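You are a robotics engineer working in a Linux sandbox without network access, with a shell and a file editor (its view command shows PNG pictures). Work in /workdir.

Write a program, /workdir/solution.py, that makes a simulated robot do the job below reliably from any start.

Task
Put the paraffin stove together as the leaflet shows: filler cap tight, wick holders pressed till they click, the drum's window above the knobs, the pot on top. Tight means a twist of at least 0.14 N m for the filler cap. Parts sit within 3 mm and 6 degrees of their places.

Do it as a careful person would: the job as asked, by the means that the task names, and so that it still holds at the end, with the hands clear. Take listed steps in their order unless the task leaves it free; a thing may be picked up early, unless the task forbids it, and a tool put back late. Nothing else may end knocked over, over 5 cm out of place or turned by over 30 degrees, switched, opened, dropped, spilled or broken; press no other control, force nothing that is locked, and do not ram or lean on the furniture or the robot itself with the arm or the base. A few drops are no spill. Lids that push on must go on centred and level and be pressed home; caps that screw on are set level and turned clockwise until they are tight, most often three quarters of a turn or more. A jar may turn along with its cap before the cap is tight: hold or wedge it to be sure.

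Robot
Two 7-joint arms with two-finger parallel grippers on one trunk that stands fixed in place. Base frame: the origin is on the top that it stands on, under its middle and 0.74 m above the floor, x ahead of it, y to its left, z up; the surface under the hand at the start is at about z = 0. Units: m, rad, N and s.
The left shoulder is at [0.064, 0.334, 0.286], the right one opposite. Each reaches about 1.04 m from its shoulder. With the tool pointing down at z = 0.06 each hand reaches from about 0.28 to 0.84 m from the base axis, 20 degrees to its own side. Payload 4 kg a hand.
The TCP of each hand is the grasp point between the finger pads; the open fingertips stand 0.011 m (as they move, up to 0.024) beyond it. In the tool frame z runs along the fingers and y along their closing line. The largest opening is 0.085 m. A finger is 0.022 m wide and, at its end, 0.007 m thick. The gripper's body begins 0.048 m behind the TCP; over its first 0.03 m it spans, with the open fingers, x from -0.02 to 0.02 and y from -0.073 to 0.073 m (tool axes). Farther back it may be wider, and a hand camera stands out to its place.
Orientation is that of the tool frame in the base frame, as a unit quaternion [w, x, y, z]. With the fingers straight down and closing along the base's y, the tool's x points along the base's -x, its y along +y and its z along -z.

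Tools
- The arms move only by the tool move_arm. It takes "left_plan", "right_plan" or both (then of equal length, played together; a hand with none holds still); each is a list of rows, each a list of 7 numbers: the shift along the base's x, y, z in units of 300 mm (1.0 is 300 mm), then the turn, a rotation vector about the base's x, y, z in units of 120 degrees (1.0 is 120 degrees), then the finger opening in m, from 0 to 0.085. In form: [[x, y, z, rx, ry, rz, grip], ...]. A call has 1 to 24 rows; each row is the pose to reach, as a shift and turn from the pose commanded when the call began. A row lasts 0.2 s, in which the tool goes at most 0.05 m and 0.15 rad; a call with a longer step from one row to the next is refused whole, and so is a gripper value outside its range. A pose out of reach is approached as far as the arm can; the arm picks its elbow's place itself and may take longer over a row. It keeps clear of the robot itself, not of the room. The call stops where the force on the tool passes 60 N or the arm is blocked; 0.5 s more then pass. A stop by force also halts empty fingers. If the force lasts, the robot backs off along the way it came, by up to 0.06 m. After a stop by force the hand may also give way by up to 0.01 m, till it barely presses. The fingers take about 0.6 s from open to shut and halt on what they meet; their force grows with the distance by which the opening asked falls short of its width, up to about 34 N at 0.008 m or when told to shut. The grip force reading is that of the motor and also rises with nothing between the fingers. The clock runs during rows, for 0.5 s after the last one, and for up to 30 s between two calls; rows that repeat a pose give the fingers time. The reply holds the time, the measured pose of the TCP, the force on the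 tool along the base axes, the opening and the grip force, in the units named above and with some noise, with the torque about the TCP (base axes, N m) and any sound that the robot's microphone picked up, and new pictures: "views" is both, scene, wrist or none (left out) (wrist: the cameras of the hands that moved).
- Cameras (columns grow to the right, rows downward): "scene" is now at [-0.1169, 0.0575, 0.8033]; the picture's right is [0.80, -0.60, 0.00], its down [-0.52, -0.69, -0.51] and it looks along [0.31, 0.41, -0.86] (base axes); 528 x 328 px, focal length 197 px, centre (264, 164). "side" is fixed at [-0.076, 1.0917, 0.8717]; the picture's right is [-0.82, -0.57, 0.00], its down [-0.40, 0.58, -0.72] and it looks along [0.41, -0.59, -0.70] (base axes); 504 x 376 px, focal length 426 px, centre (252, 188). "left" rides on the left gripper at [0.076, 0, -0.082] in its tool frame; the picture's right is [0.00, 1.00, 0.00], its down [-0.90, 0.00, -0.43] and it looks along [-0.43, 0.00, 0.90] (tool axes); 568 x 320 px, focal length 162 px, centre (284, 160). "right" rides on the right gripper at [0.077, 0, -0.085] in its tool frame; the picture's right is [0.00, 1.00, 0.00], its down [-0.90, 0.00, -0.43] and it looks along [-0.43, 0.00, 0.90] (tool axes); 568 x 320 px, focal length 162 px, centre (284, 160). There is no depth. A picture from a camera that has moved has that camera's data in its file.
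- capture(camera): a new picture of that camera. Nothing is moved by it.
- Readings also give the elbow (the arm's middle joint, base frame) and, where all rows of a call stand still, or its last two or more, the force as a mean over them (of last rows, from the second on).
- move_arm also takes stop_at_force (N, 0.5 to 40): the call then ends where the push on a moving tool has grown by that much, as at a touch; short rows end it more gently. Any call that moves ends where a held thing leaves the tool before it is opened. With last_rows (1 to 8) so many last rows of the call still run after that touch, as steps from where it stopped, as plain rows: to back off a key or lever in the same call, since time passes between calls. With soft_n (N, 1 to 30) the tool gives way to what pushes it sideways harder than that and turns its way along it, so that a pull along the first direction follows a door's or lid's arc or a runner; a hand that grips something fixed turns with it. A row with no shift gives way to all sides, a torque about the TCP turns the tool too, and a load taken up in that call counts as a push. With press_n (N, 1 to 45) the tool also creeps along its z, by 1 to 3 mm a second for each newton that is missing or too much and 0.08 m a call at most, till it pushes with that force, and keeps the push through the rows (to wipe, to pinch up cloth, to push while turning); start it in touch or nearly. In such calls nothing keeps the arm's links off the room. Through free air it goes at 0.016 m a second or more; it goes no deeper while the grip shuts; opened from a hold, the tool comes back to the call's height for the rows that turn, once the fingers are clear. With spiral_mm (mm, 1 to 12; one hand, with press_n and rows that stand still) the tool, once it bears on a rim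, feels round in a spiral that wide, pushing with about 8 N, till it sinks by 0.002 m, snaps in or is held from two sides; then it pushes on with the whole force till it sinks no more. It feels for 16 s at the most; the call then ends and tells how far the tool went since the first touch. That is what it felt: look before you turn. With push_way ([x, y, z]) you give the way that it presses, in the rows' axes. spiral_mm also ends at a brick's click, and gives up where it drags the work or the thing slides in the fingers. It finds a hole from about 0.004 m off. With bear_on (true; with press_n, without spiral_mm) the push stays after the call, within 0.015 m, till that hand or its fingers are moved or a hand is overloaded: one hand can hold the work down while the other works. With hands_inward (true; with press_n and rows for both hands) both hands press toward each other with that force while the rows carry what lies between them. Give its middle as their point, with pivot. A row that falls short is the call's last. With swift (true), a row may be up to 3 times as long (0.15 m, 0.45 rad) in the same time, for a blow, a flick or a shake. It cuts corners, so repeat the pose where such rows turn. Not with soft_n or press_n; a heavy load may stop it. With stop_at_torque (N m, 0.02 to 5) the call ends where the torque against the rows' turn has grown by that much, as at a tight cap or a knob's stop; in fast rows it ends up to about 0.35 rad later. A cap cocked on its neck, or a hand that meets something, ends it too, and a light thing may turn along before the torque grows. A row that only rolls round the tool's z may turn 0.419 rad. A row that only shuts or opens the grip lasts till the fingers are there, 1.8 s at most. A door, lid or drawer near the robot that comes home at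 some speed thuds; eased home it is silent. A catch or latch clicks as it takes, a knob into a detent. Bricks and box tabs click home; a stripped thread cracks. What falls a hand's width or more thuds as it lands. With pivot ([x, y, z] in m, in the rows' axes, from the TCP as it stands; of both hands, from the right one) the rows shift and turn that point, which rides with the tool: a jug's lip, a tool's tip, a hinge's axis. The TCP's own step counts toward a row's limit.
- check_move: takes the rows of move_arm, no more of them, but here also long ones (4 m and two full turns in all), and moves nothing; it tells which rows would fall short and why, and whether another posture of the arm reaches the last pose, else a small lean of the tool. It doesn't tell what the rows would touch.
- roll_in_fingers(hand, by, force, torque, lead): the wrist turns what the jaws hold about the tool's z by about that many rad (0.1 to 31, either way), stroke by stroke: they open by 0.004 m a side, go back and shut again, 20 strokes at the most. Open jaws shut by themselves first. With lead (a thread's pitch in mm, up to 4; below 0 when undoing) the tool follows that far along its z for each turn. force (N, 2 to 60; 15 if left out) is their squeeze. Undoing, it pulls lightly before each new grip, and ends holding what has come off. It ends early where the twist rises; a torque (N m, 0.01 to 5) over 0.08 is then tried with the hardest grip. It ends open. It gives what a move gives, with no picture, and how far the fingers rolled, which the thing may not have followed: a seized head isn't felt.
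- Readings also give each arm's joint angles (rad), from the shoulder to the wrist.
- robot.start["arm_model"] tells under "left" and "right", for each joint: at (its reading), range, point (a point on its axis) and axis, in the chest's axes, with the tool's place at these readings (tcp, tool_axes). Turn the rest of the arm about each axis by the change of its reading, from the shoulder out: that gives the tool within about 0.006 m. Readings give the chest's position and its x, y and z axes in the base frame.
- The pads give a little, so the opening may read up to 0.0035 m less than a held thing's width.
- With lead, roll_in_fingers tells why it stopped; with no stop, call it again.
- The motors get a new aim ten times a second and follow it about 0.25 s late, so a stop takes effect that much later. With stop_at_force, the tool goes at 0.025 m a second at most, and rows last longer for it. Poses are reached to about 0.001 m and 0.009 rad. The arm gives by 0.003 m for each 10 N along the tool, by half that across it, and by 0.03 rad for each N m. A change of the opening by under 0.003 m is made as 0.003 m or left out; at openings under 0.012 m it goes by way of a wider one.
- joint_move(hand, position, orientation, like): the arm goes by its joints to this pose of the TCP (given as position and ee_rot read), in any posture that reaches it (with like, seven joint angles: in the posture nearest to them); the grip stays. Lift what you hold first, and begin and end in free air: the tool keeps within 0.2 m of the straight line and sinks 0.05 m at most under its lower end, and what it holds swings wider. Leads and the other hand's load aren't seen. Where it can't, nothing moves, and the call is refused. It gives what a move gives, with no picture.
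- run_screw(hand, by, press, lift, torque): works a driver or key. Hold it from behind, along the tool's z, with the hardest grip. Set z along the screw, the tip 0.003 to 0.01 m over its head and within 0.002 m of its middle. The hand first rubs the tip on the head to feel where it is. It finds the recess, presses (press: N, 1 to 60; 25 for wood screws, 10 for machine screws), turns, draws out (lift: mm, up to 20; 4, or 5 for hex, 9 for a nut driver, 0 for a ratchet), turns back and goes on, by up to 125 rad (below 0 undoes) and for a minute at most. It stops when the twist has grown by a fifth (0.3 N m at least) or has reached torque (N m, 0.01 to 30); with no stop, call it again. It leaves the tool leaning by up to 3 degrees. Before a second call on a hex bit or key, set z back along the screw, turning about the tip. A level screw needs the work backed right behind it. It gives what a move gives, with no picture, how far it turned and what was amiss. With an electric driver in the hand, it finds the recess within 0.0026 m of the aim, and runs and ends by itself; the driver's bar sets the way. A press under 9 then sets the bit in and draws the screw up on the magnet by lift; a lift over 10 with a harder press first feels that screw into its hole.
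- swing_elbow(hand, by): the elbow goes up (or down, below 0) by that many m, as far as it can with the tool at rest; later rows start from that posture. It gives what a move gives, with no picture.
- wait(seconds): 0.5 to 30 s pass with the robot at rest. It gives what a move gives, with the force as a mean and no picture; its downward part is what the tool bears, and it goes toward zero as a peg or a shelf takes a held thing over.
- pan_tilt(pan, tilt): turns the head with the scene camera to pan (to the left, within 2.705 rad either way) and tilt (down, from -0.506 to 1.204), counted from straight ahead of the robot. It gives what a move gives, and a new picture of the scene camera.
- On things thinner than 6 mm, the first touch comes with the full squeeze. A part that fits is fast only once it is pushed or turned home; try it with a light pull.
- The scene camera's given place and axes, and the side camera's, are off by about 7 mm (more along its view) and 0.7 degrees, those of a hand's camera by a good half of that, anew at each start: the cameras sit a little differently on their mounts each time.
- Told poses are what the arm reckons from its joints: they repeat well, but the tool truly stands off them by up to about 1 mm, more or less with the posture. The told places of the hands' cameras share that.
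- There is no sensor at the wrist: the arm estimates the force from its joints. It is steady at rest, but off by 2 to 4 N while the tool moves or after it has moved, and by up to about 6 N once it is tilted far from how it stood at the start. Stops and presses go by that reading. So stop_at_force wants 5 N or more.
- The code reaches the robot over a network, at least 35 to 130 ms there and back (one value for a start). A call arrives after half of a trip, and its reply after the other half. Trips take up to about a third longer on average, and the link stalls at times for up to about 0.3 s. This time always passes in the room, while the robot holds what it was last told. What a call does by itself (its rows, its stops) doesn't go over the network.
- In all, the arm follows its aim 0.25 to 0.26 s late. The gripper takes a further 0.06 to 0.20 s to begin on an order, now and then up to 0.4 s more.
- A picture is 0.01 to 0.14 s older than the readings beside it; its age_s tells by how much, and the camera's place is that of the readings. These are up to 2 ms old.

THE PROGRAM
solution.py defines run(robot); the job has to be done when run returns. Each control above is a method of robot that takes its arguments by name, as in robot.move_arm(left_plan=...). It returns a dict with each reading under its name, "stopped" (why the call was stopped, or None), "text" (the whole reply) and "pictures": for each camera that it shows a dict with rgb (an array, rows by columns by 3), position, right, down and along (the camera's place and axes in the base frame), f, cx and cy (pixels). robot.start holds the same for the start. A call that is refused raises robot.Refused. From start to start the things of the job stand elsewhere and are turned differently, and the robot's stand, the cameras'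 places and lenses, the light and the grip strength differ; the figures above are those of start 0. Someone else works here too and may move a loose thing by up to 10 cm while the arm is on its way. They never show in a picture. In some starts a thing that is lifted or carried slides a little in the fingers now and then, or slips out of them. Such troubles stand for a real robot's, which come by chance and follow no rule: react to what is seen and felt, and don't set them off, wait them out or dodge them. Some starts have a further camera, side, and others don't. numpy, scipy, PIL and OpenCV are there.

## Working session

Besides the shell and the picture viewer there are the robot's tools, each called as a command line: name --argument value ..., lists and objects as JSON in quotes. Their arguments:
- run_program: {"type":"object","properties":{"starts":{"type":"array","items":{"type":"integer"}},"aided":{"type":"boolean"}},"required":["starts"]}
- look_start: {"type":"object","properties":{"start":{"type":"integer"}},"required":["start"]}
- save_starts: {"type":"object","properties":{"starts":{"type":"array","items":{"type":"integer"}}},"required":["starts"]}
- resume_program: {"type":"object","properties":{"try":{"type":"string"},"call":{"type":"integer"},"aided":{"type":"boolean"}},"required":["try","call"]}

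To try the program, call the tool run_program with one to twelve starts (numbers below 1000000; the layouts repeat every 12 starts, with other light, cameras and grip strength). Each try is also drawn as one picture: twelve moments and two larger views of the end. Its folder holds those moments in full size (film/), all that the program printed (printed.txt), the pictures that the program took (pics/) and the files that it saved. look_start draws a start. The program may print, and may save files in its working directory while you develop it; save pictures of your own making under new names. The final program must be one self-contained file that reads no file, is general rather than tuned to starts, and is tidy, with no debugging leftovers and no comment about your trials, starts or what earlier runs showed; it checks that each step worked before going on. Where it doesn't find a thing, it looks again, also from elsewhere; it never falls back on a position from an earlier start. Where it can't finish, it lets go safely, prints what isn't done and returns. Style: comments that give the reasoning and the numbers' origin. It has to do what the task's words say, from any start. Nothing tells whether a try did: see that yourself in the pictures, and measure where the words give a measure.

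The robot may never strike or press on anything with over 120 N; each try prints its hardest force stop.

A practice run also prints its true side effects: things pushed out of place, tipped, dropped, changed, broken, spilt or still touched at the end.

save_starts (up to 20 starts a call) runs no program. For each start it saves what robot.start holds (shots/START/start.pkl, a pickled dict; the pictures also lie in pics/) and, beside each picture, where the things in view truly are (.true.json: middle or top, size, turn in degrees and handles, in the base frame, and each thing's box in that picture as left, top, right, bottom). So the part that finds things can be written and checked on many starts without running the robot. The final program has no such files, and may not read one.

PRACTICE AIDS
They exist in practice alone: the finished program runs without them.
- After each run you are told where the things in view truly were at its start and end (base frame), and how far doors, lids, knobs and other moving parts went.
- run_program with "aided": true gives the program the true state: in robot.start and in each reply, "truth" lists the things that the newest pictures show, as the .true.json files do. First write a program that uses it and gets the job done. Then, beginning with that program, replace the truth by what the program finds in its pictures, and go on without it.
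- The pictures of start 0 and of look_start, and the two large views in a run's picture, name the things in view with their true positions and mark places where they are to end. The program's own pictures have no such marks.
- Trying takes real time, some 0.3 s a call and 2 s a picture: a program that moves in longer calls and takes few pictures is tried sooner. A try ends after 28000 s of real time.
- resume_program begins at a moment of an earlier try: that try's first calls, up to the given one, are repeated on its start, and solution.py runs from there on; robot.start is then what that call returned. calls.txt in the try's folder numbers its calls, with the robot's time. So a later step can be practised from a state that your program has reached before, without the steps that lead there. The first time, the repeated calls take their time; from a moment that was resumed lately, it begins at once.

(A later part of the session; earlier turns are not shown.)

run_program --starts '[77,78,79,80,81,82,83,84,85,86,87,88]'

```text
start 77: the program ran to its end; ended at 561 s after 323 calls; force stops 0; side effects: none; picture: runs/029_start77/film.png
truly, at the start (base frame, m): stove tank middle [0.31, 0.429, 0.039], turned -92.0 degrees; flame cap middle [0.302, 0.175, 0.034], turned -93.0 degrees; flame cap middle [0.297, 0.105, 0.034], turned -93.0 degrees; flame cap middle [0.293, 0.035, 0.034], turned -93.0 degrees; stove drum middle [0.409, 0.788, 0.061], turned -36.0 degrees; pot grate middle [0.278, 0.676, 0.017], turned -86.0 degrees; stone dizi pot middle [0.395, 0.057, 0.06], turned -93.0 degrees; wick holder middle [0.227, 0.179, 0.024], turned -93.0 degrees; wick holder middle [0.223, 0.109, 0.024], turned -93.0 degrees; wick holder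 middle [0.218, 0.04, 0.024], turned -93.0 degrees; filler cap middle [0.25, -0.02, 0.017], turned -93.0 degrees; right stove tray middle [0.351, 0.079, 0.007], turned -93.0 degrees; stove leaflet middle [0.659, 0.352, 0.133], turned -88.0 degrees; left stove tray middle [0.364, 0.733, 0.007], turned -86.0 degrees; yellow t-shirt middle [0.201, -0.209, 0.033], its own corners (two of the hem, then the upper outer ends) [[0.137, -0.204, 0.001], [0.175, -0.214, 0.001], [0.226, -0.302, 0.001], [0.151, -0.13, 0.001]], the middle of its top edge [0.298, -0.225, 0.002], 22% lying open
truly, at the end (base frame, m): stove tank middle [0.31, 0.428, 0.039], turned -92.0 degrees; flame cap middle [0.357, 0.46, 0.083], turned -33.0 degrees; flame cap middle [0.301, 0.493, 0.083], turned -25.0 degrees; flame cap middle [0.3, 0.429, 0.083], turned -16.0 degrees; stove drum middle [0.318, 0.461, 0.105], turned -91.0 degrees; pot grate middle [0.319, 0.461, 0.162], turned -92.0 degrees; stone dizi pot middle [0.318, 0.461, 0.227], turned -26.0 degrees; wick holder middle [0.356, 0.46, 0.068], turned -56.0 degrees; wick holder middle [0.299, 0.43, 0.068], turned -16.0 degrees; wick holder middle [0.301, 0.494, 0.068], turned 13.0 degrees; filler cap middle [0.315, 0.335, 0.073], turned 155.0 degrees; left stove tray middle [0.364, 0.733, 0.007], turned -86.0 degrees; folded red t-shirt middle [0.151, -0.59, 0.01], turned -91.0 degrees
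The stove is together.

start 78: the program ran to its end; ended at 615 s after 359 calls; force stops 0; side effects: none; picture: runs/029_start78/film.png
truly, at the start (base frame, m): stove tank middle [0.301, 0.457, 0.039], turned -80.0 degrees; flame cap middle [0.307, 0.218, 0.034], turned -87.0 degrees; flame cap middle [0.311, 0.148, 0.034], turned -87.0 degrees; flame cap middle [0.314, 0.078, 0.034], turned -87.0 degrees; stove drum middle [0.453, 0.824, 0.061], turned -43.0 degrees; pot grate middle [0.311, 0.727, 0.017], turned -93.0 degrees; stone dizi pot middle [0.413, 0.111, 0.06], turned -87.0 degrees; wick holder middle [0.232, 0.214, 0.024], turned -87.0 degrees; wick holder middle [0.236, 0.144, 0.024], turned -87.0 degrees; wick holder middle [0.239, 0.075, 0.024], turned -87.0 degrees; filler cap middle [0.277, 0.019, 0.017], turned -87.0 degrees; right stove tray middle [0.367, 0.128, 0.007], turned -87.0 degrees; stove leaflet middle [0.666, 0.396, 0.133], turned -91.0 degrees; yellow t-shirt middle [0.201, -0.159, 0.033], its own corners (two of the hem, then the upper outer ends) [[0.137, -0.154, 0.001], [0.175, -0.164, 0.001], [0.226, -0.252, 0.001], [0.151, -0.08, 0.001]], the middle of its top edge [0.298, -0.175, 0.002], 22% lying open; left stove tray middle [0.403, 0.774, 0.007], turned -93.0 degrees
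truly, at the end (base frame, m): stove tank middle [0.302, 0.456, 0.039], turned -79.0 degrees; flame cap middle [0.292, 0.454, 0.083], turned -36.0 degrees; flame cap middle [0.279, 0.518, 0.083], turned -4.0 degrees; flame cap middle [0.34, 0.496, 0.083], turned -15.0 degrees; stove drum middle [0.303, 0.489, 0.105], turned -79.0 degrees; pot grate middle [0.303, 0.49, 0.162], turned -139.0 degrees; stone dizi pot middle [0.303, 0.491, 0.227], turned -25.0 degrees; wick holder middle [0.291, 0.455, 0.068], turned -36.0 degrees; wick holder middle [0.34, 0.497, 0.068], turned -32.0 degrees; wick holder middle [0.279, 0.518, 0.068], turned 22.0 degrees; filler cap middle [0.327, 0.366, 0.073], turned 154.0 degrees; left stove tray middle [0.403, 0.774, 0.007], turned -93.0 degrees; folded red t-shirt middle [0.151, -0.54, 0.01], turned -91.0 degrees
The stove is together.

start 79: the program ran to its end; ended at 1361 s after 858 calls; force stops 0; side effects: none; picture: runs/029_start79/film.png
truly, at the start (base frame, m): stove tank middle [0.242, 0.008, 0.039], turned -63.0 degrees; flame cap middle [0.269, -0.23, 0.034], turned -94.0 degrees; flame cap middle [0.264, -0.3, 0.034], turned -94.0 degrees; flame cap middle [0.259, -0.369, 0.034], turned -94.0 degrees; stove drum middle [0.351, 0.409, 0.061], turned -36.0 degrees; pot grate middle [0.221, 0.295, 0.017], turned -86.0 degrees; stone dizi pot middle [0.361, -0.349, 0.06], turned -94.0 degrees; wick holder middle [0.194, -0.225, 0.024], turned -94.0 degrees; wick holder middle [0.189, -0.294, 0.024], turned -94.0 degrees; wick holder middle [0.184, -0.364, 0.024], turned -94.0 degrees; filler cap middle [0.215, -0.424, 0.017], turned -94.0 degrees; stove leaflet middle [0.624, -0.072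, 0.133], turned -90.0 degrees; right stove tray middle [0.317, -0.327, 0.007], turned -94.0 degrees; yellow t-shirt middle [0.151, -0.609, 0.033], its own corners (two of the hem, then the upper outer ends) [[0.087, -0.604, 0.001], [0.125, -0.614, 0.001], [0.176, -0.702, 0.001], [0.101, -0.53, 0.001]], the middle of its top edge [0.248, -0.625, 0.002], 22% lying open
truly, at the end (base frame, m): stove tank middle [0.242, 0.007, 0.039], turned -63.0 degrees; flame cap middle [0.268, 0.057, 0.083], turned -78.0 degrees; flame cap middle [0.264, -0.3, 0.034], turned -94.0 degrees; flame cap middle [0.259, -0.369, 0.034], turned -94.0 degrees; stove drum middle [0.351, 0.409, 0.061], turned -36.0 degrees; pot grate middle [0.221, 0.295, 0.017], turned -86.0 degrees; stone dizi pot middle [0.361, -0.349, 0.06], turned -94.0 degrees; wick holder middle [0.267, 0.057, 0.068], turned -98.0 degrees; wick holder middle [0.203, 0.06, 0.068], turned -88.0 degrees; wick holder middle [0.232, 0.003, 0.068], turned 143.0 degrees; filler cap middle [0.291, -0.072, 0.073], turned 173.0 degrees; yellow t-shirt middle [0.151, -0.609, 0.033], its own corners (two of the hem, then the upper outer ends) [[0.087, -0.604, 0.001], [0.125, -0.614, 0.001], [0.176, -0.702, 0.001], [0.101, -0.53, 0.001]], the middle of its top edge [0.248, -0.625, 0.002], 22% lying open
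Trying again: the left hand did not get where it was sent (it fell short).
Trying again: the fingers could not be brought round the flame cap.
Trying again: the fingers could not be brought round the flame cap.
Trying again: the fingers could not be brought round the flame cap.
Trying again: the fingers could not be brought round the flame cap.
Trying again: the fingers could not be brought round the flame cap.
Trying again: the fingers could not be brought round the flame cap.
Trying again: the fingers could not be brought round the flame cap.
Trying again: the fingers could not be brought round the flame cap.
Stopped: the flame cap could not be put in place. Not done: flame cap, flame cap, drum, grate, pot

start 80: the program ran to its end; ended at 568 s after 327 calls; force stops 0; side effects: none; picture: runs/029_start80/film.png
truly, at the start (base frame, m): stove tank middle [0.359, 0.449, 0.039], turned -83.0 degrees; flame cap middle [0.309, 0.223, 0.034], turned -96.0 degrees; flame cap middle [0.302, 0.153, 0.034], turned -96.0 degrees; flame cap middle [0.295, 0.084, 0.034], turned -96.0 degrees; stove drum middle [0.404, 0.867, 0.061], turned -28.0 degrees; pot grate middle [0.291, 0.737, 0.017], turned -78.0 degrees; stone dizi pot middle [0.397, 0.102, 0.06], turned -96.0 degrees; wick holder middle [0.234, 0.23, 0.024], turned -96.0 degrees; wick holder middle [0.227, 0.161, 0.024], turned -96.0 degrees; wick holder middle [0.221, 0.091, 0.024], turned -96.0 degrees; filler cap middle [0.25, 0.031, 0.017], turned -96.0 degrees; right stove tray middle [0.354, 0.125, 0.007], turned -96.0 degrees; yellow t-shirt middle [0.201, -0.159, 0.033], its own corners (two of the hem, then the upper outer ends) [[0.137, -0.154, 0.001], [0.175, -0.164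, 0.001], [0.226, -0.252, 0.001], [0.151, -0.08, 0.001]], the middle of its top edge [0.298, -0.175, 0.002], 22% lying open; stove leaflet middle [0.674, 0.355, 0.133], turned -89.0 degrees
truly, at the end (base frame, m): stove tank middle [0.359, 0.449, 0.039], turned -82.0 degrees; flame cap middle [0.348, 0.449, 0.083], turned -48.0 degrees; flame cap middle [0.399, 0.487, 0.083], turned -38.0 degrees; flame cap middle [0.34, 0.512, 0.083], turned -19.0 degrees; stove drum middle [0.363, 0.484, 0.105], turned -83.0 degrees; pot grate middle [0.364, 0.483, 0.162], turned -83.0 degrees; stone dizi pot middle [0.363, 0.483, 0.227], turned -38.0 degrees; wick holder middle [0.348, 0.448, 0.068], turned -177.0 degrees; wick holder middle [0.34, 0.512, 0.068], turned 31.0 degrees; wick holder middle [0.399, 0.487, 0.068], turned -8.0 degrees; filler cap middle [0.379, 0.358, 0.073], turned 142.0 degrees; left stove tray middle [0.368, 0.806, 0.007], turned -78.0 degrees; folded red t-shirt middle [0.151, -0.54, 0.01], turned -91.0 degrees
The stove is together.

start 81: the program ran to its end; ended at 710 s after 382 calls; force stops 0; side effects: none; picture: runs/029_start81/film.png
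truly, at the start (base frame, m): stove tank middle [0.342, 0.458, 0.039], turned -86.0 degrees; flame cap middle [0.31, 0.228, 0.034], turned -93.0 degrees; flame cap middle [0.306, 0.158, 0.034], turned -93.0 degrees; flame cap middle [0.302, 0.089, 0.034], turned -93.0 degrees; stove drum middle [0.407, 0.821, 0.061], turned -41.0 degrees; pot grate middle [0.267, 0.72, 0.017], turned -91.0 degrees; stone dizi pot middle [0.404, 0.111, 0.06], turned -93.0 degrees; wick holder middle [0.235, 0.232, 0.024], turned -93.0 degrees; wick holder middle [0.231, 0.162, 0.024], turned -93.0 degrees; wick holder middle [0.228, 0.092, 0.024], turned -93.0 degrees; filler cap middle [0.259, 0.033, 0.017], turned -93.0 degrees; right stove tray middle [0.36, 0.132, 0.007], turned -93.0 degrees; left stove tray middle [0.358, 0.769, 0.007], turned -91.0 degrees; yellow t-shirt middle [0.201, -0.159, 0.033], its own corners (two of the hem, then the upper outer ends) [[0.137, -0.154, 0.001], [0.175, -0.164, 0.001], [0.226, -0.252, 0.001], [0.151, -0.08, 0.001]], the middle of its top edge [0.298, -0.175, 0.002], 22% lying open; stove leaflet middle [0.676, 0.413, 0.133], turned -93.0 degrees
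truly, at the end (base frame, m): stove tank middle [0.342, 0.458, 0.039], turned -86.0 degrees; flame cap middle [0.331, 0.457, 0.083], turned -48.0 degrees; flame cap middle [0.326, 0.521, 0.083], turned -19.0 degrees; flame cap middle [0.383, 0.493, 0.083], turned -23.0 degrees; stove drum middle [0.348, 0.491, 0.105], turned -85.0 degrees; pot grate middle [0.347, 0.492, 0.162], turned -146.0 degrees; stone dizi pot middle [0.345, 0.491, 0.227], turned -28.0 degrees; wick holder middle [0.331, 0.458, 0.068], turned -44.0 degrees; wick holder middle [0.384, 0.494, 0.068], turned -48.0 degrees; wick holder middle [0.326, 0.522, 0.068], turned 2.0 degrees; filler cap middle [0.356, 0.366, 0.073], turned 152.0 degrees; left stove tray middle [0.358, 0.769, 0.007], turned -91.0 degrees; folded red t-shirt middle [0.151, -0.54, 0.01], turned -91.0 degrees
The stove is together.

start 82: the program ran to its end; ended at 649 s after 371 calls; force stops 0; side effects: none; picture: runs/029_start82/film.png
truly, at the start (base frame, m): stove tank middle [0.241, 0.466, 0.039], turned -94.0 degrees; flame cap middle [0.254, 0.218, 0.034], turned -89.0 degrees; flame cap middle [0.255, 0.149, 0.034], turned -89.0 degrees; flame cap middle [0.256, 0.079, 0.034], turned -89.0 degrees; stove drum middle [0.357, 0.849, 0.061], turned -47.0 degrees; pot grate middle [0.208, 0.762, 0.017], turned -97.0 degrees; stone dizi pot middle [0.356, 0.108, 0.06], turned -89.0 degrees; wick holder middle [0.179, 0.217, 0.024], turned -89.0 degrees; wick holder middle [0.18, 0.148, 0.024], turned -89.0 degrees; wick holder middle [0.181, 0.078, 0.024], turned -89.0 degrees; filler cap middle [0.217, 0.021, 0.017], turned -89.0 degrees; right stove tray middle [0.31, 0.126, 0.007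], turned -89.0 degrees; left stove tray middle [0.304, 0.802, 0.007], turned -97.0 degrees; stove leaflet middle [0.632, 0.4, 0.133], turned -92.0 degrees; yellow t-shirt middle [0.151, -0.159, 0.033], its own corners (two of the hem, then the upper outer ends) [[0.087, -0.154, 0.001], [0.125, -0.164, 0.001], [0.176, -0.252, 0.001], [0.101, -0.08, 0.001]], the middle of its top edge [0.248, -0.175, 0.002], 22% lying open
truly, at the end (base frame, m): stove tank middle [0.241, 0.465, 0.039], turned -94.0 degrees; flame cap middle [0.23, 0.468, 0.083], turned -23.0 degrees; flame cap middle [0.234, 0.531, 0.083], turned 1.0 degrees; flame cap middle [0.287, 0.495, 0.083], turned -1.0 degrees; stove drum middle [0.252, 0.498, 0.105], turned -94.0 degrees; pot grate middle [0.252, 0.498, 0.162], turned -154.0 degrees; stone dizi pot middle [0.251, 0.498, 0.227], turned -13.0 degrees; wick holder middle [0.23, 0.467, 0.068], turned -14.0 degrees; wick holder middle [0.235, 0.531, 0.068], turned 52.0 degrees; wick holder middle [0.288, 0.495, 0.068], turned 30.0 degrees; filler cap middle [0.242, 0.372, 0.073], turned 167.0 degrees; left stove tray middle [0.304, 0.802, 0.007], turned -97.0 degrees; folded red t-shirt middle [0.101, -0.54, 0.01], turned -91.0 degrees
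The stove is together.

start 83: the program ran to its end; ended at 4594 s after 2052 calls; force stops 0; side effects: none; picture: runs/029_start83/film.png
truly, at the start (base frame, m): stove tank middle [0.261, 0.121, 0.039], turned -82.0 degrees; flame cap middle [0.264, -0.136, 0.034], turned -96.0 degrees; flame cap middle [0.257, -0.205, 0.034], turned -96.0 degrees; flame cap middle [0.25, -0.274, 0.034], turned -96.0 degrees; stove drum middle [0.412, 0.484, 0.061], turned -46.0 degrees; pot grate middle [0.265, 0.395, 0.017], turned -96.0 degrees; stone dizi pot middle [0.352, -0.256, 0.06], turned -96.0 degrees; wick holder middle [0.189, -0.128, 0.024], turned -96.0 degrees; wick holder middle [0.182, -0.198, 0.024], turned -96.0 degrees; wick holder middle [0.175, -0.267, 0.024], turned -96.0 degrees; filler cap middle [0.205, -0.328, 0.017], turned -96.0 degrees; right stove tray middle [0.309, -0.233, 0.007], turned -96.0 degrees; stove leaflet middle [0.614, 0.05, 0.133], turned -90.0 degrees; yellow t-shirt middle [0.151, -0.509, 0.033], its own corners (two of the hem, then the upper outer ends) [[0.087, -0.504, 0.001], [0.125, -0.514, 0.001], [0.176, -0.602, 0.001], [0.101, -0.43, 0.001]], the middle of its top edge [0.248, -0.525, 0.002], 22% lying open
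truly, at the end (base frame, m): stove tank middle [0.26, 0.12, 0.039], turned -82.0 degrees; flame cap middle [0.299, 0.16, 0.083], turned -67.0 degrees; flame cap middle [0.24, 0.184, 0.083], turned -68.0 degrees; flame cap middle [0.249, 0.12, 0.083], turned -77.0 degrees; stove drum middle [0.263, 0.154, 0.105], turned -81.0 degrees; pot grate middle [0.263, 0.154, 0.162], turned -142.0 degrees; stone dizi pot middle [0.26, -0.309, 0.04], turned -53.0 degrees; wick holder middle [0.24, 0.183, 0.068], turned 3.0 degrees; wick holder middle [0.299, 0.16, 0.068], turned -47.0 degrees; wick holder middle [0.249, 0.12, 0.068], turned -166.0 degrees; filler cap middle [0.281, 0.03, 0.073], turned 104.0 degrees; yellow t-shirt middle [0.151, -0.509, 0.033], its own corners (two of the hem, then the upper outer ends) [[0.087, -0.504, 0.001], [0.125, -0.514, 0.001], [0.176, -0.602, 0.001], [0.101, -0.43, 0.001]], the middle of its top edge [0.248, -0.525, 0.002], 22% lying open; folded red t-shirt middle [0.101, -0.89, 0.01], turned -91.0 degrees
Trying again: the pot slipped out of the fingers.
Trying again: the pot was not found.
Trying again: the pot was not found.
Trying again: the pot was not found.
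Trying again: the pot was not found.
Trying again: the pot was not found.
Trying again: the pot was not found.
Trying again: the pot was not found.
Stopped: the pot could not be put in place. Not done: pot

start 84: the program ran to its end; ended at 602 s after 368 calls; force stops 0; side effects: none; picture: runs/029_start84/film.png
truly, at the start (base frame, m): stove tank middle [0.342, 0.464, 0.039], turned -102.0 degrees; flame cap middle [0.311, 0.225, 0.034], turned -93.0 degrees; flame cap middle [0.307, 0.156, 0.034], turned -93.0 degrees; flame cap middle [0.303, 0.086, 0.034], turned -93.0 degrees; stove drum middle [0.426, 0.844, 0.061], turned -38.0 degrees; pot grate middle [0.291, 0.737, 0.017], turned -88.0 degrees; stone dizi pot middle [0.405, 0.108, 0.06], turned -93.0 degrees; wick holder middle [0.236, 0.229, 0.024], turned -93.0 degrees; wick holder middle [0.232, 0.16, 0.024], turned -93.0 degrees; wick holder middle [0.229, 0.09, 0.024], turned -93.0 degrees; filler cap middle [0.26, 0.031, 0.017], turned -93.0 degrees; right stove tray middle [0.361, 0.129, 0.007], turned -93.0 degrees; left stove tray middle [0.38, 0.79, 0.007], turned -88.0 degrees; yellow t-shirt middle [0.201, -0.159, 0.033], its own corners (two of the hem, then the upper outer ends) [[0.137, -0.154, 0.001], [0.175, -0.164, 0.001], [0.226, -0.252, 0.001], [0.151, -0.08, 0.001]], the middle of its top edge [0.298, -0.175, 0.002], 22% lying open; stove leaflet middle [0.662, 0.355, 0.133], turned -89.0 degrees
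truly, at the end (base frame, m): stove tank middle [0.343, 0.462, 0.039], turned -101.0 degrees; flame cap middle [0.333, 0.465, 0.083], turned -33.0 degrees; flame cap middle [0.345, 0.527, 0.083], turned -24.0 degrees; flame cap middle [0.393, 0.485, 0.083], turned -20.0 degrees; stove drum middle [0.358, 0.493, 0.105], turned -103.0 degrees; pot grate middle [0.358, 0.493, 0.162], turned -101.0 degrees; stone dizi pot middle [0.358, 0.494, 0.227], turned -34.0 degrees; wick holder middle [0.332, 0.465, 0.068], turned -60.0 degrees; wick holder middle [0.393, 0.485, 0.068], turned -64.0 degrees; wick holder middle [0.345, 0.527, 0.068], turned -13.0 degrees; filler cap middle [0.332, 0.369, 0.073], turned 151.0 degrees; left stove tray middle [0.38, 0.79, 0.007], turned -88.0 degrees; folded red t-shirt middle [0.151, -0.54, 0.01], turned -91.0 degrees
The stove is together.

start 85: the program ran to its end; ended at 632 s after 377 calls; force stops 0; side effects: none; picture: runs/029_start85/film.png
truly, at the start (base frame, m): stove tank middle [0.307, 0.464, 0.039], turned -95.0 degrees; flame cap middle [0.301, 0.219, 0.034], turned -89.0 degrees; flame cap middle [0.302, 0.149, 0.034], turned -89.0 degrees; flame cap middle [0.303, 0.079, 0.034], turned -89.0 degrees; stove drum middle [0.392, 0.842, 0.061], turned -33.0 degrees; pot grate middle [0.268, 0.723, 0.017], turned -83.0 degrees; stone dizi pot middle [0.403, 0.108, 0.06], turned -89.0 degrees; wick holder middle [0.226, 0.218, 0.024], turned -89.0 degrees; wick holder middle [0.227, 0.148, 0.024], turned -89.0 degrees; wick holder middle [0.228, 0.078, 0.024], turned -89.0 degrees; filler cap middle [0.264, 0.021, 0.017], turned -89.0 degrees; right stove tray middle [0.358, 0.126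, 0.007], turned -89.0 degrees; stove leaflet middle [0.66, 0.4, 0.133], turned -91.0 degrees; yellow t-shirt middle [0.201, -0.159, 0.033], its own corners (two of the hem, then the upper outer ends) [[0.137, -0.154, 0.001], [0.175, -0.164, 0.001], [0.226, -0.252, 0.001], [0.151, -0.08, 0.001]], the middle of its top edge [0.298, -0.175, 0.002], 22% lying open
truly, at the end (base frame, m): stove tank middle [0.305, 0.463, 0.039], turned -96.0 degrees; flame cap middle [0.294, 0.465, 0.083], turned -35.0 degrees; flame cap middle [0.301, 0.529, 0.083], turned -16.0 degrees; flame cap middle [0.353, 0.492, 0.083], turned -15.0 degrees; stove drum middle [0.315, 0.495, 0.105], turned -96.0 degrees; pot grate middle [0.316, 0.495, 0.162], turned -96.0 degrees; stone dizi pot middle [0.316, 0.495, 0.227], turned -26.0 degrees; wick holder middle [0.294, 0.465, 0.068], turned -46.0 degrees; wick holder middle [0.352, 0.492, 0.068], turned -53.0 degrees; wick holder middle [0.3, 0.529, 0.068], turned 5.0 degrees; filler cap middle [0.303, 0.37, 0.073], turned 155.0 degrees; left stove tray middle [0.351, 0.785, 0.007], turned -83.0 degrees; folded red t-shirt middle [0.151, -0.54, 0.01], turned -91.0 degrees
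The stove is together.

start 86: the program ran to its end; ended at 615 s after 351 calls; force stops 0; side effects: none; picture: runs/029_start86/film.png
truly, at the start (base frame, m): stove tank middle [0.266, 0.004, 0.039], turned -106.0 degrees; flame cap middle [0.273, -0.226, 0.034], turned -92.0 degrees; flame cap middle [0.27, -0.295, 0.034], turned -92.0 degrees; flame cap middle [0.268, -0.365, 0.034], turned -92.0 degrees; stove drum middle [0.378, 0.405, 0.061], turned -44.0 degrees; pot grate middle [0.232, 0.313, 0.017], turned -94.0 degrees; stone dizi pot middle [0.369, -0.341, 0.06], turned -92.0 degrees; wick holder middle [0.198, -0.223, 0.024], turned -92.0 degrees; wick holder middle [0.195, -0.293, 0.024], turned -92.0 degrees; wick holder middle [0.193, -0.362, 0.024], turned -92.0 degrees; filler cap middle [0.226, -0.421, 0.017], turned -92.0 degrees; stove leaflet middle [0.629, -0.036, 0.133], turned -90.0 degrees; right stove tray middle [0.325, -0.321, 0.007], turned -92.0 degrees
truly, at the end (base frame, m): stove tank middle [0.266, 0.003, 0.039], turned -106.0 degrees; flame cap middle [0.273, 0.069, 0.083], turned -79.0 degrees; flame cap middle [0.318, 0.022, 0.083], turned -68.0 degrees; flame cap middle [0.256, 0.007, 0.083], turned -137.0 degrees; stove drum middle [0.283, 0.033, 0.105], turned -106.0 degrees; pot grate middle [0.283, 0.033, 0.162], turned -106.0 degrees; stone dizi pot middle [0.283, 0.034, 0.227], turned -28.0 degrees; wick holder middle [0.318, 0.023, 0.068], turned -138.0 degrees; wick holder middle [0.274, 0.069, 0.068], turned -111.0 degrees; wick holder middle [0.256, 0.007, 0.068], turned 91.0 degrees; filler cap middle [0.247, -0.088, 0.073], turned -178.0 degrees; yellow t-shirt middle [0.151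, -0.609, 0.033], its own corners (two of the hem, then the upper outer ends) [[0.087, -0.604, 0.001], [0.125, -0.614, 0.001], [0.176, -0.702, 0.001], [0.101, -0.53, 0.001]], the middle of its top edge [0.248, -0.625, 0.002], 22% lying open
The stove is together.

start 87: the program ran to its end; ended at 591 s after 356 calls; force stops 0; side effects: none; picture: runs/029_start87/film.png
truly, at the start (base frame, m): stove tank middle [0.351, 0.467, 0.039], turned -80.0 degrees; flame cap middle [0.318, 0.224, 0.034], turned -94.0 degrees; flame cap middle [0.314, 0.154, 0.034], turned -94.0 degrees; flame cap middle [0.309, 0.085, 0.034], turned -94.0 degrees; stove drum middle [0.427, 0.841, 0.061], turned -45.0 degrees; pot grate middle [0.28, 0.751, 0.017], turned -95.0 degrees; stone dizi pot middle [0.411, 0.106, 0.06], turned -94.0 degrees; wick holder middle [0.243, 0.229, 0.024], turned -94.0 degrees; wick holder middle [0.239, 0.159, 0.024], turned -94.0 degrees; wick holder middle [0.234, 0.089, 0.024], turned -94.0 degrees; filler cap middle [0.266, 0.03, 0.017], turned -94.0 degrees; right stove tray middle [0.367, 0.128, 0.007], turned -94.0 degrees; yellow t-shirt middle [0.201, -0.159, 0.033], its own corners (two of the hem, then the upper outer ends) [[0.137, -0.154, 0.001], [0.175, -0.164, 0.001], [0.226, -0.252, 0.001], [0.151, -0.08, 0.001]], the middle of its top edge [0.298, -0.175, 0.002], 22% lying open; left stove tray middle [0.374, 0.794, 0.007], turned -95.0 degrees; stove leaflet middle [0.679, 0.406, 0.133], turned -92.0 degrees
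truly, at the end (base frame, m): stove tank middle [0.351, 0.467, 0.039], turned -80.0 degrees; flame cap middle [0.328, 0.529, 0.083], turned -25.0 degrees; flame cap middle [0.34, 0.466, 0.083], turned -33.0 degrees; flame cap middle [0.388, 0.508, 0.083], turned -23.0 degrees; stove drum middle [0.352, 0.501, 0.105], turned -80.0 degrees; pot grate middle [0.353, 0.501, 0.162], turned -140.0 degrees; stone dizi pot middle [0.352, 0.501, 0.227], turned -33.0 degrees; wick holder middle [0.34, 0.466, 0.068], turned -178.0 degrees; wick holder middle [0.389, 0.508, 0.068], turned -43.0 degrees; wick holder middle [0.328, 0.529, 0.068], turned 7.0 degrees; filler cap middle [0.375, 0.377, 0.073], turned 147.0 degrees; left stove tray middle [0.374, 0.794, 0.007], turned -95.0 degrees; folded red t-shirt middle [0.151, -0.54, 0.01], turned -91.0 degrees
The stove is together.

start 88: the program ran to its end; ended at 633 s after 359 calls; force stops 0; side effects: none; picture: runs/029_start88/film.png
truly, at the start (base frame, m): stove tank middle [0.51, 0.004, 0.039], turned 169.0 degrees; flame cap middle [0.294, 0.035, 0.034], turned -179.0 degrees; flame cap middle [0.224, 0.034, 0.034], turned -179.0 degrees; flame cap middle [0.155, 0.032, 0.034], turned -179.0 degrees; stove drum middle [0.884, -0.12, 0.061], turned -143.0 degrees; pot grate middle [0.814, 0.038, 0.017], turned 167.0 degrees; stone dizi pot middle [0.185, -0.067, 0.06], turned -179.0 degrees; wick holder middle [0.293, 0.11, 0.024], turned -179.0 degrees; wick holder middle [0.223, 0.108, 0.024], turned -179.0 degrees; wick holder middle [0.153, 0.107, 0.024], turned -179.0 degrees; filler cap middle [0.096, 0.071, 0.017], turned -179.0 degrees; stove leaflet middle [0.41, -0.328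, 0.133], turned -180.0 degrees; right stove tray middle [0.202, -0.022, 0.007], turned -179.0 degrees
truly, at the end (base frame, m): stove tank middle [0.51, 0.004, 0.039], turned 169.0 degrees; flame cap middle [0.534, -0.045, 0.083], turned 161.0 degrees; flame cap middle [0.577, 0.002, 0.083], turned 154.0 degrees; flame cap middle [0.514, 0.015, 0.083], turned 141.0 degrees; stove drum middle [0.542, -0.009, 0.105], turned 168.0 degrees; pot grate middle [0.543, -0.008, 0.162], turned 170.0 degrees; stone dizi pot middle [0.542, -0.009, 0.227], turned 140.0 degrees; wick holder middle [0.534, -0.046, 0.068], turned -149.0 degrees; wick holder middle [0.576, 0.003, 0.068], turned 161.0 degrees; wick holder middle [0.513, 0.015, 0.068], turned 178.0 degrees; filler cap middle [0.417, 0.014, 0.073], turned 30.0 degrees
The stove is together.
```

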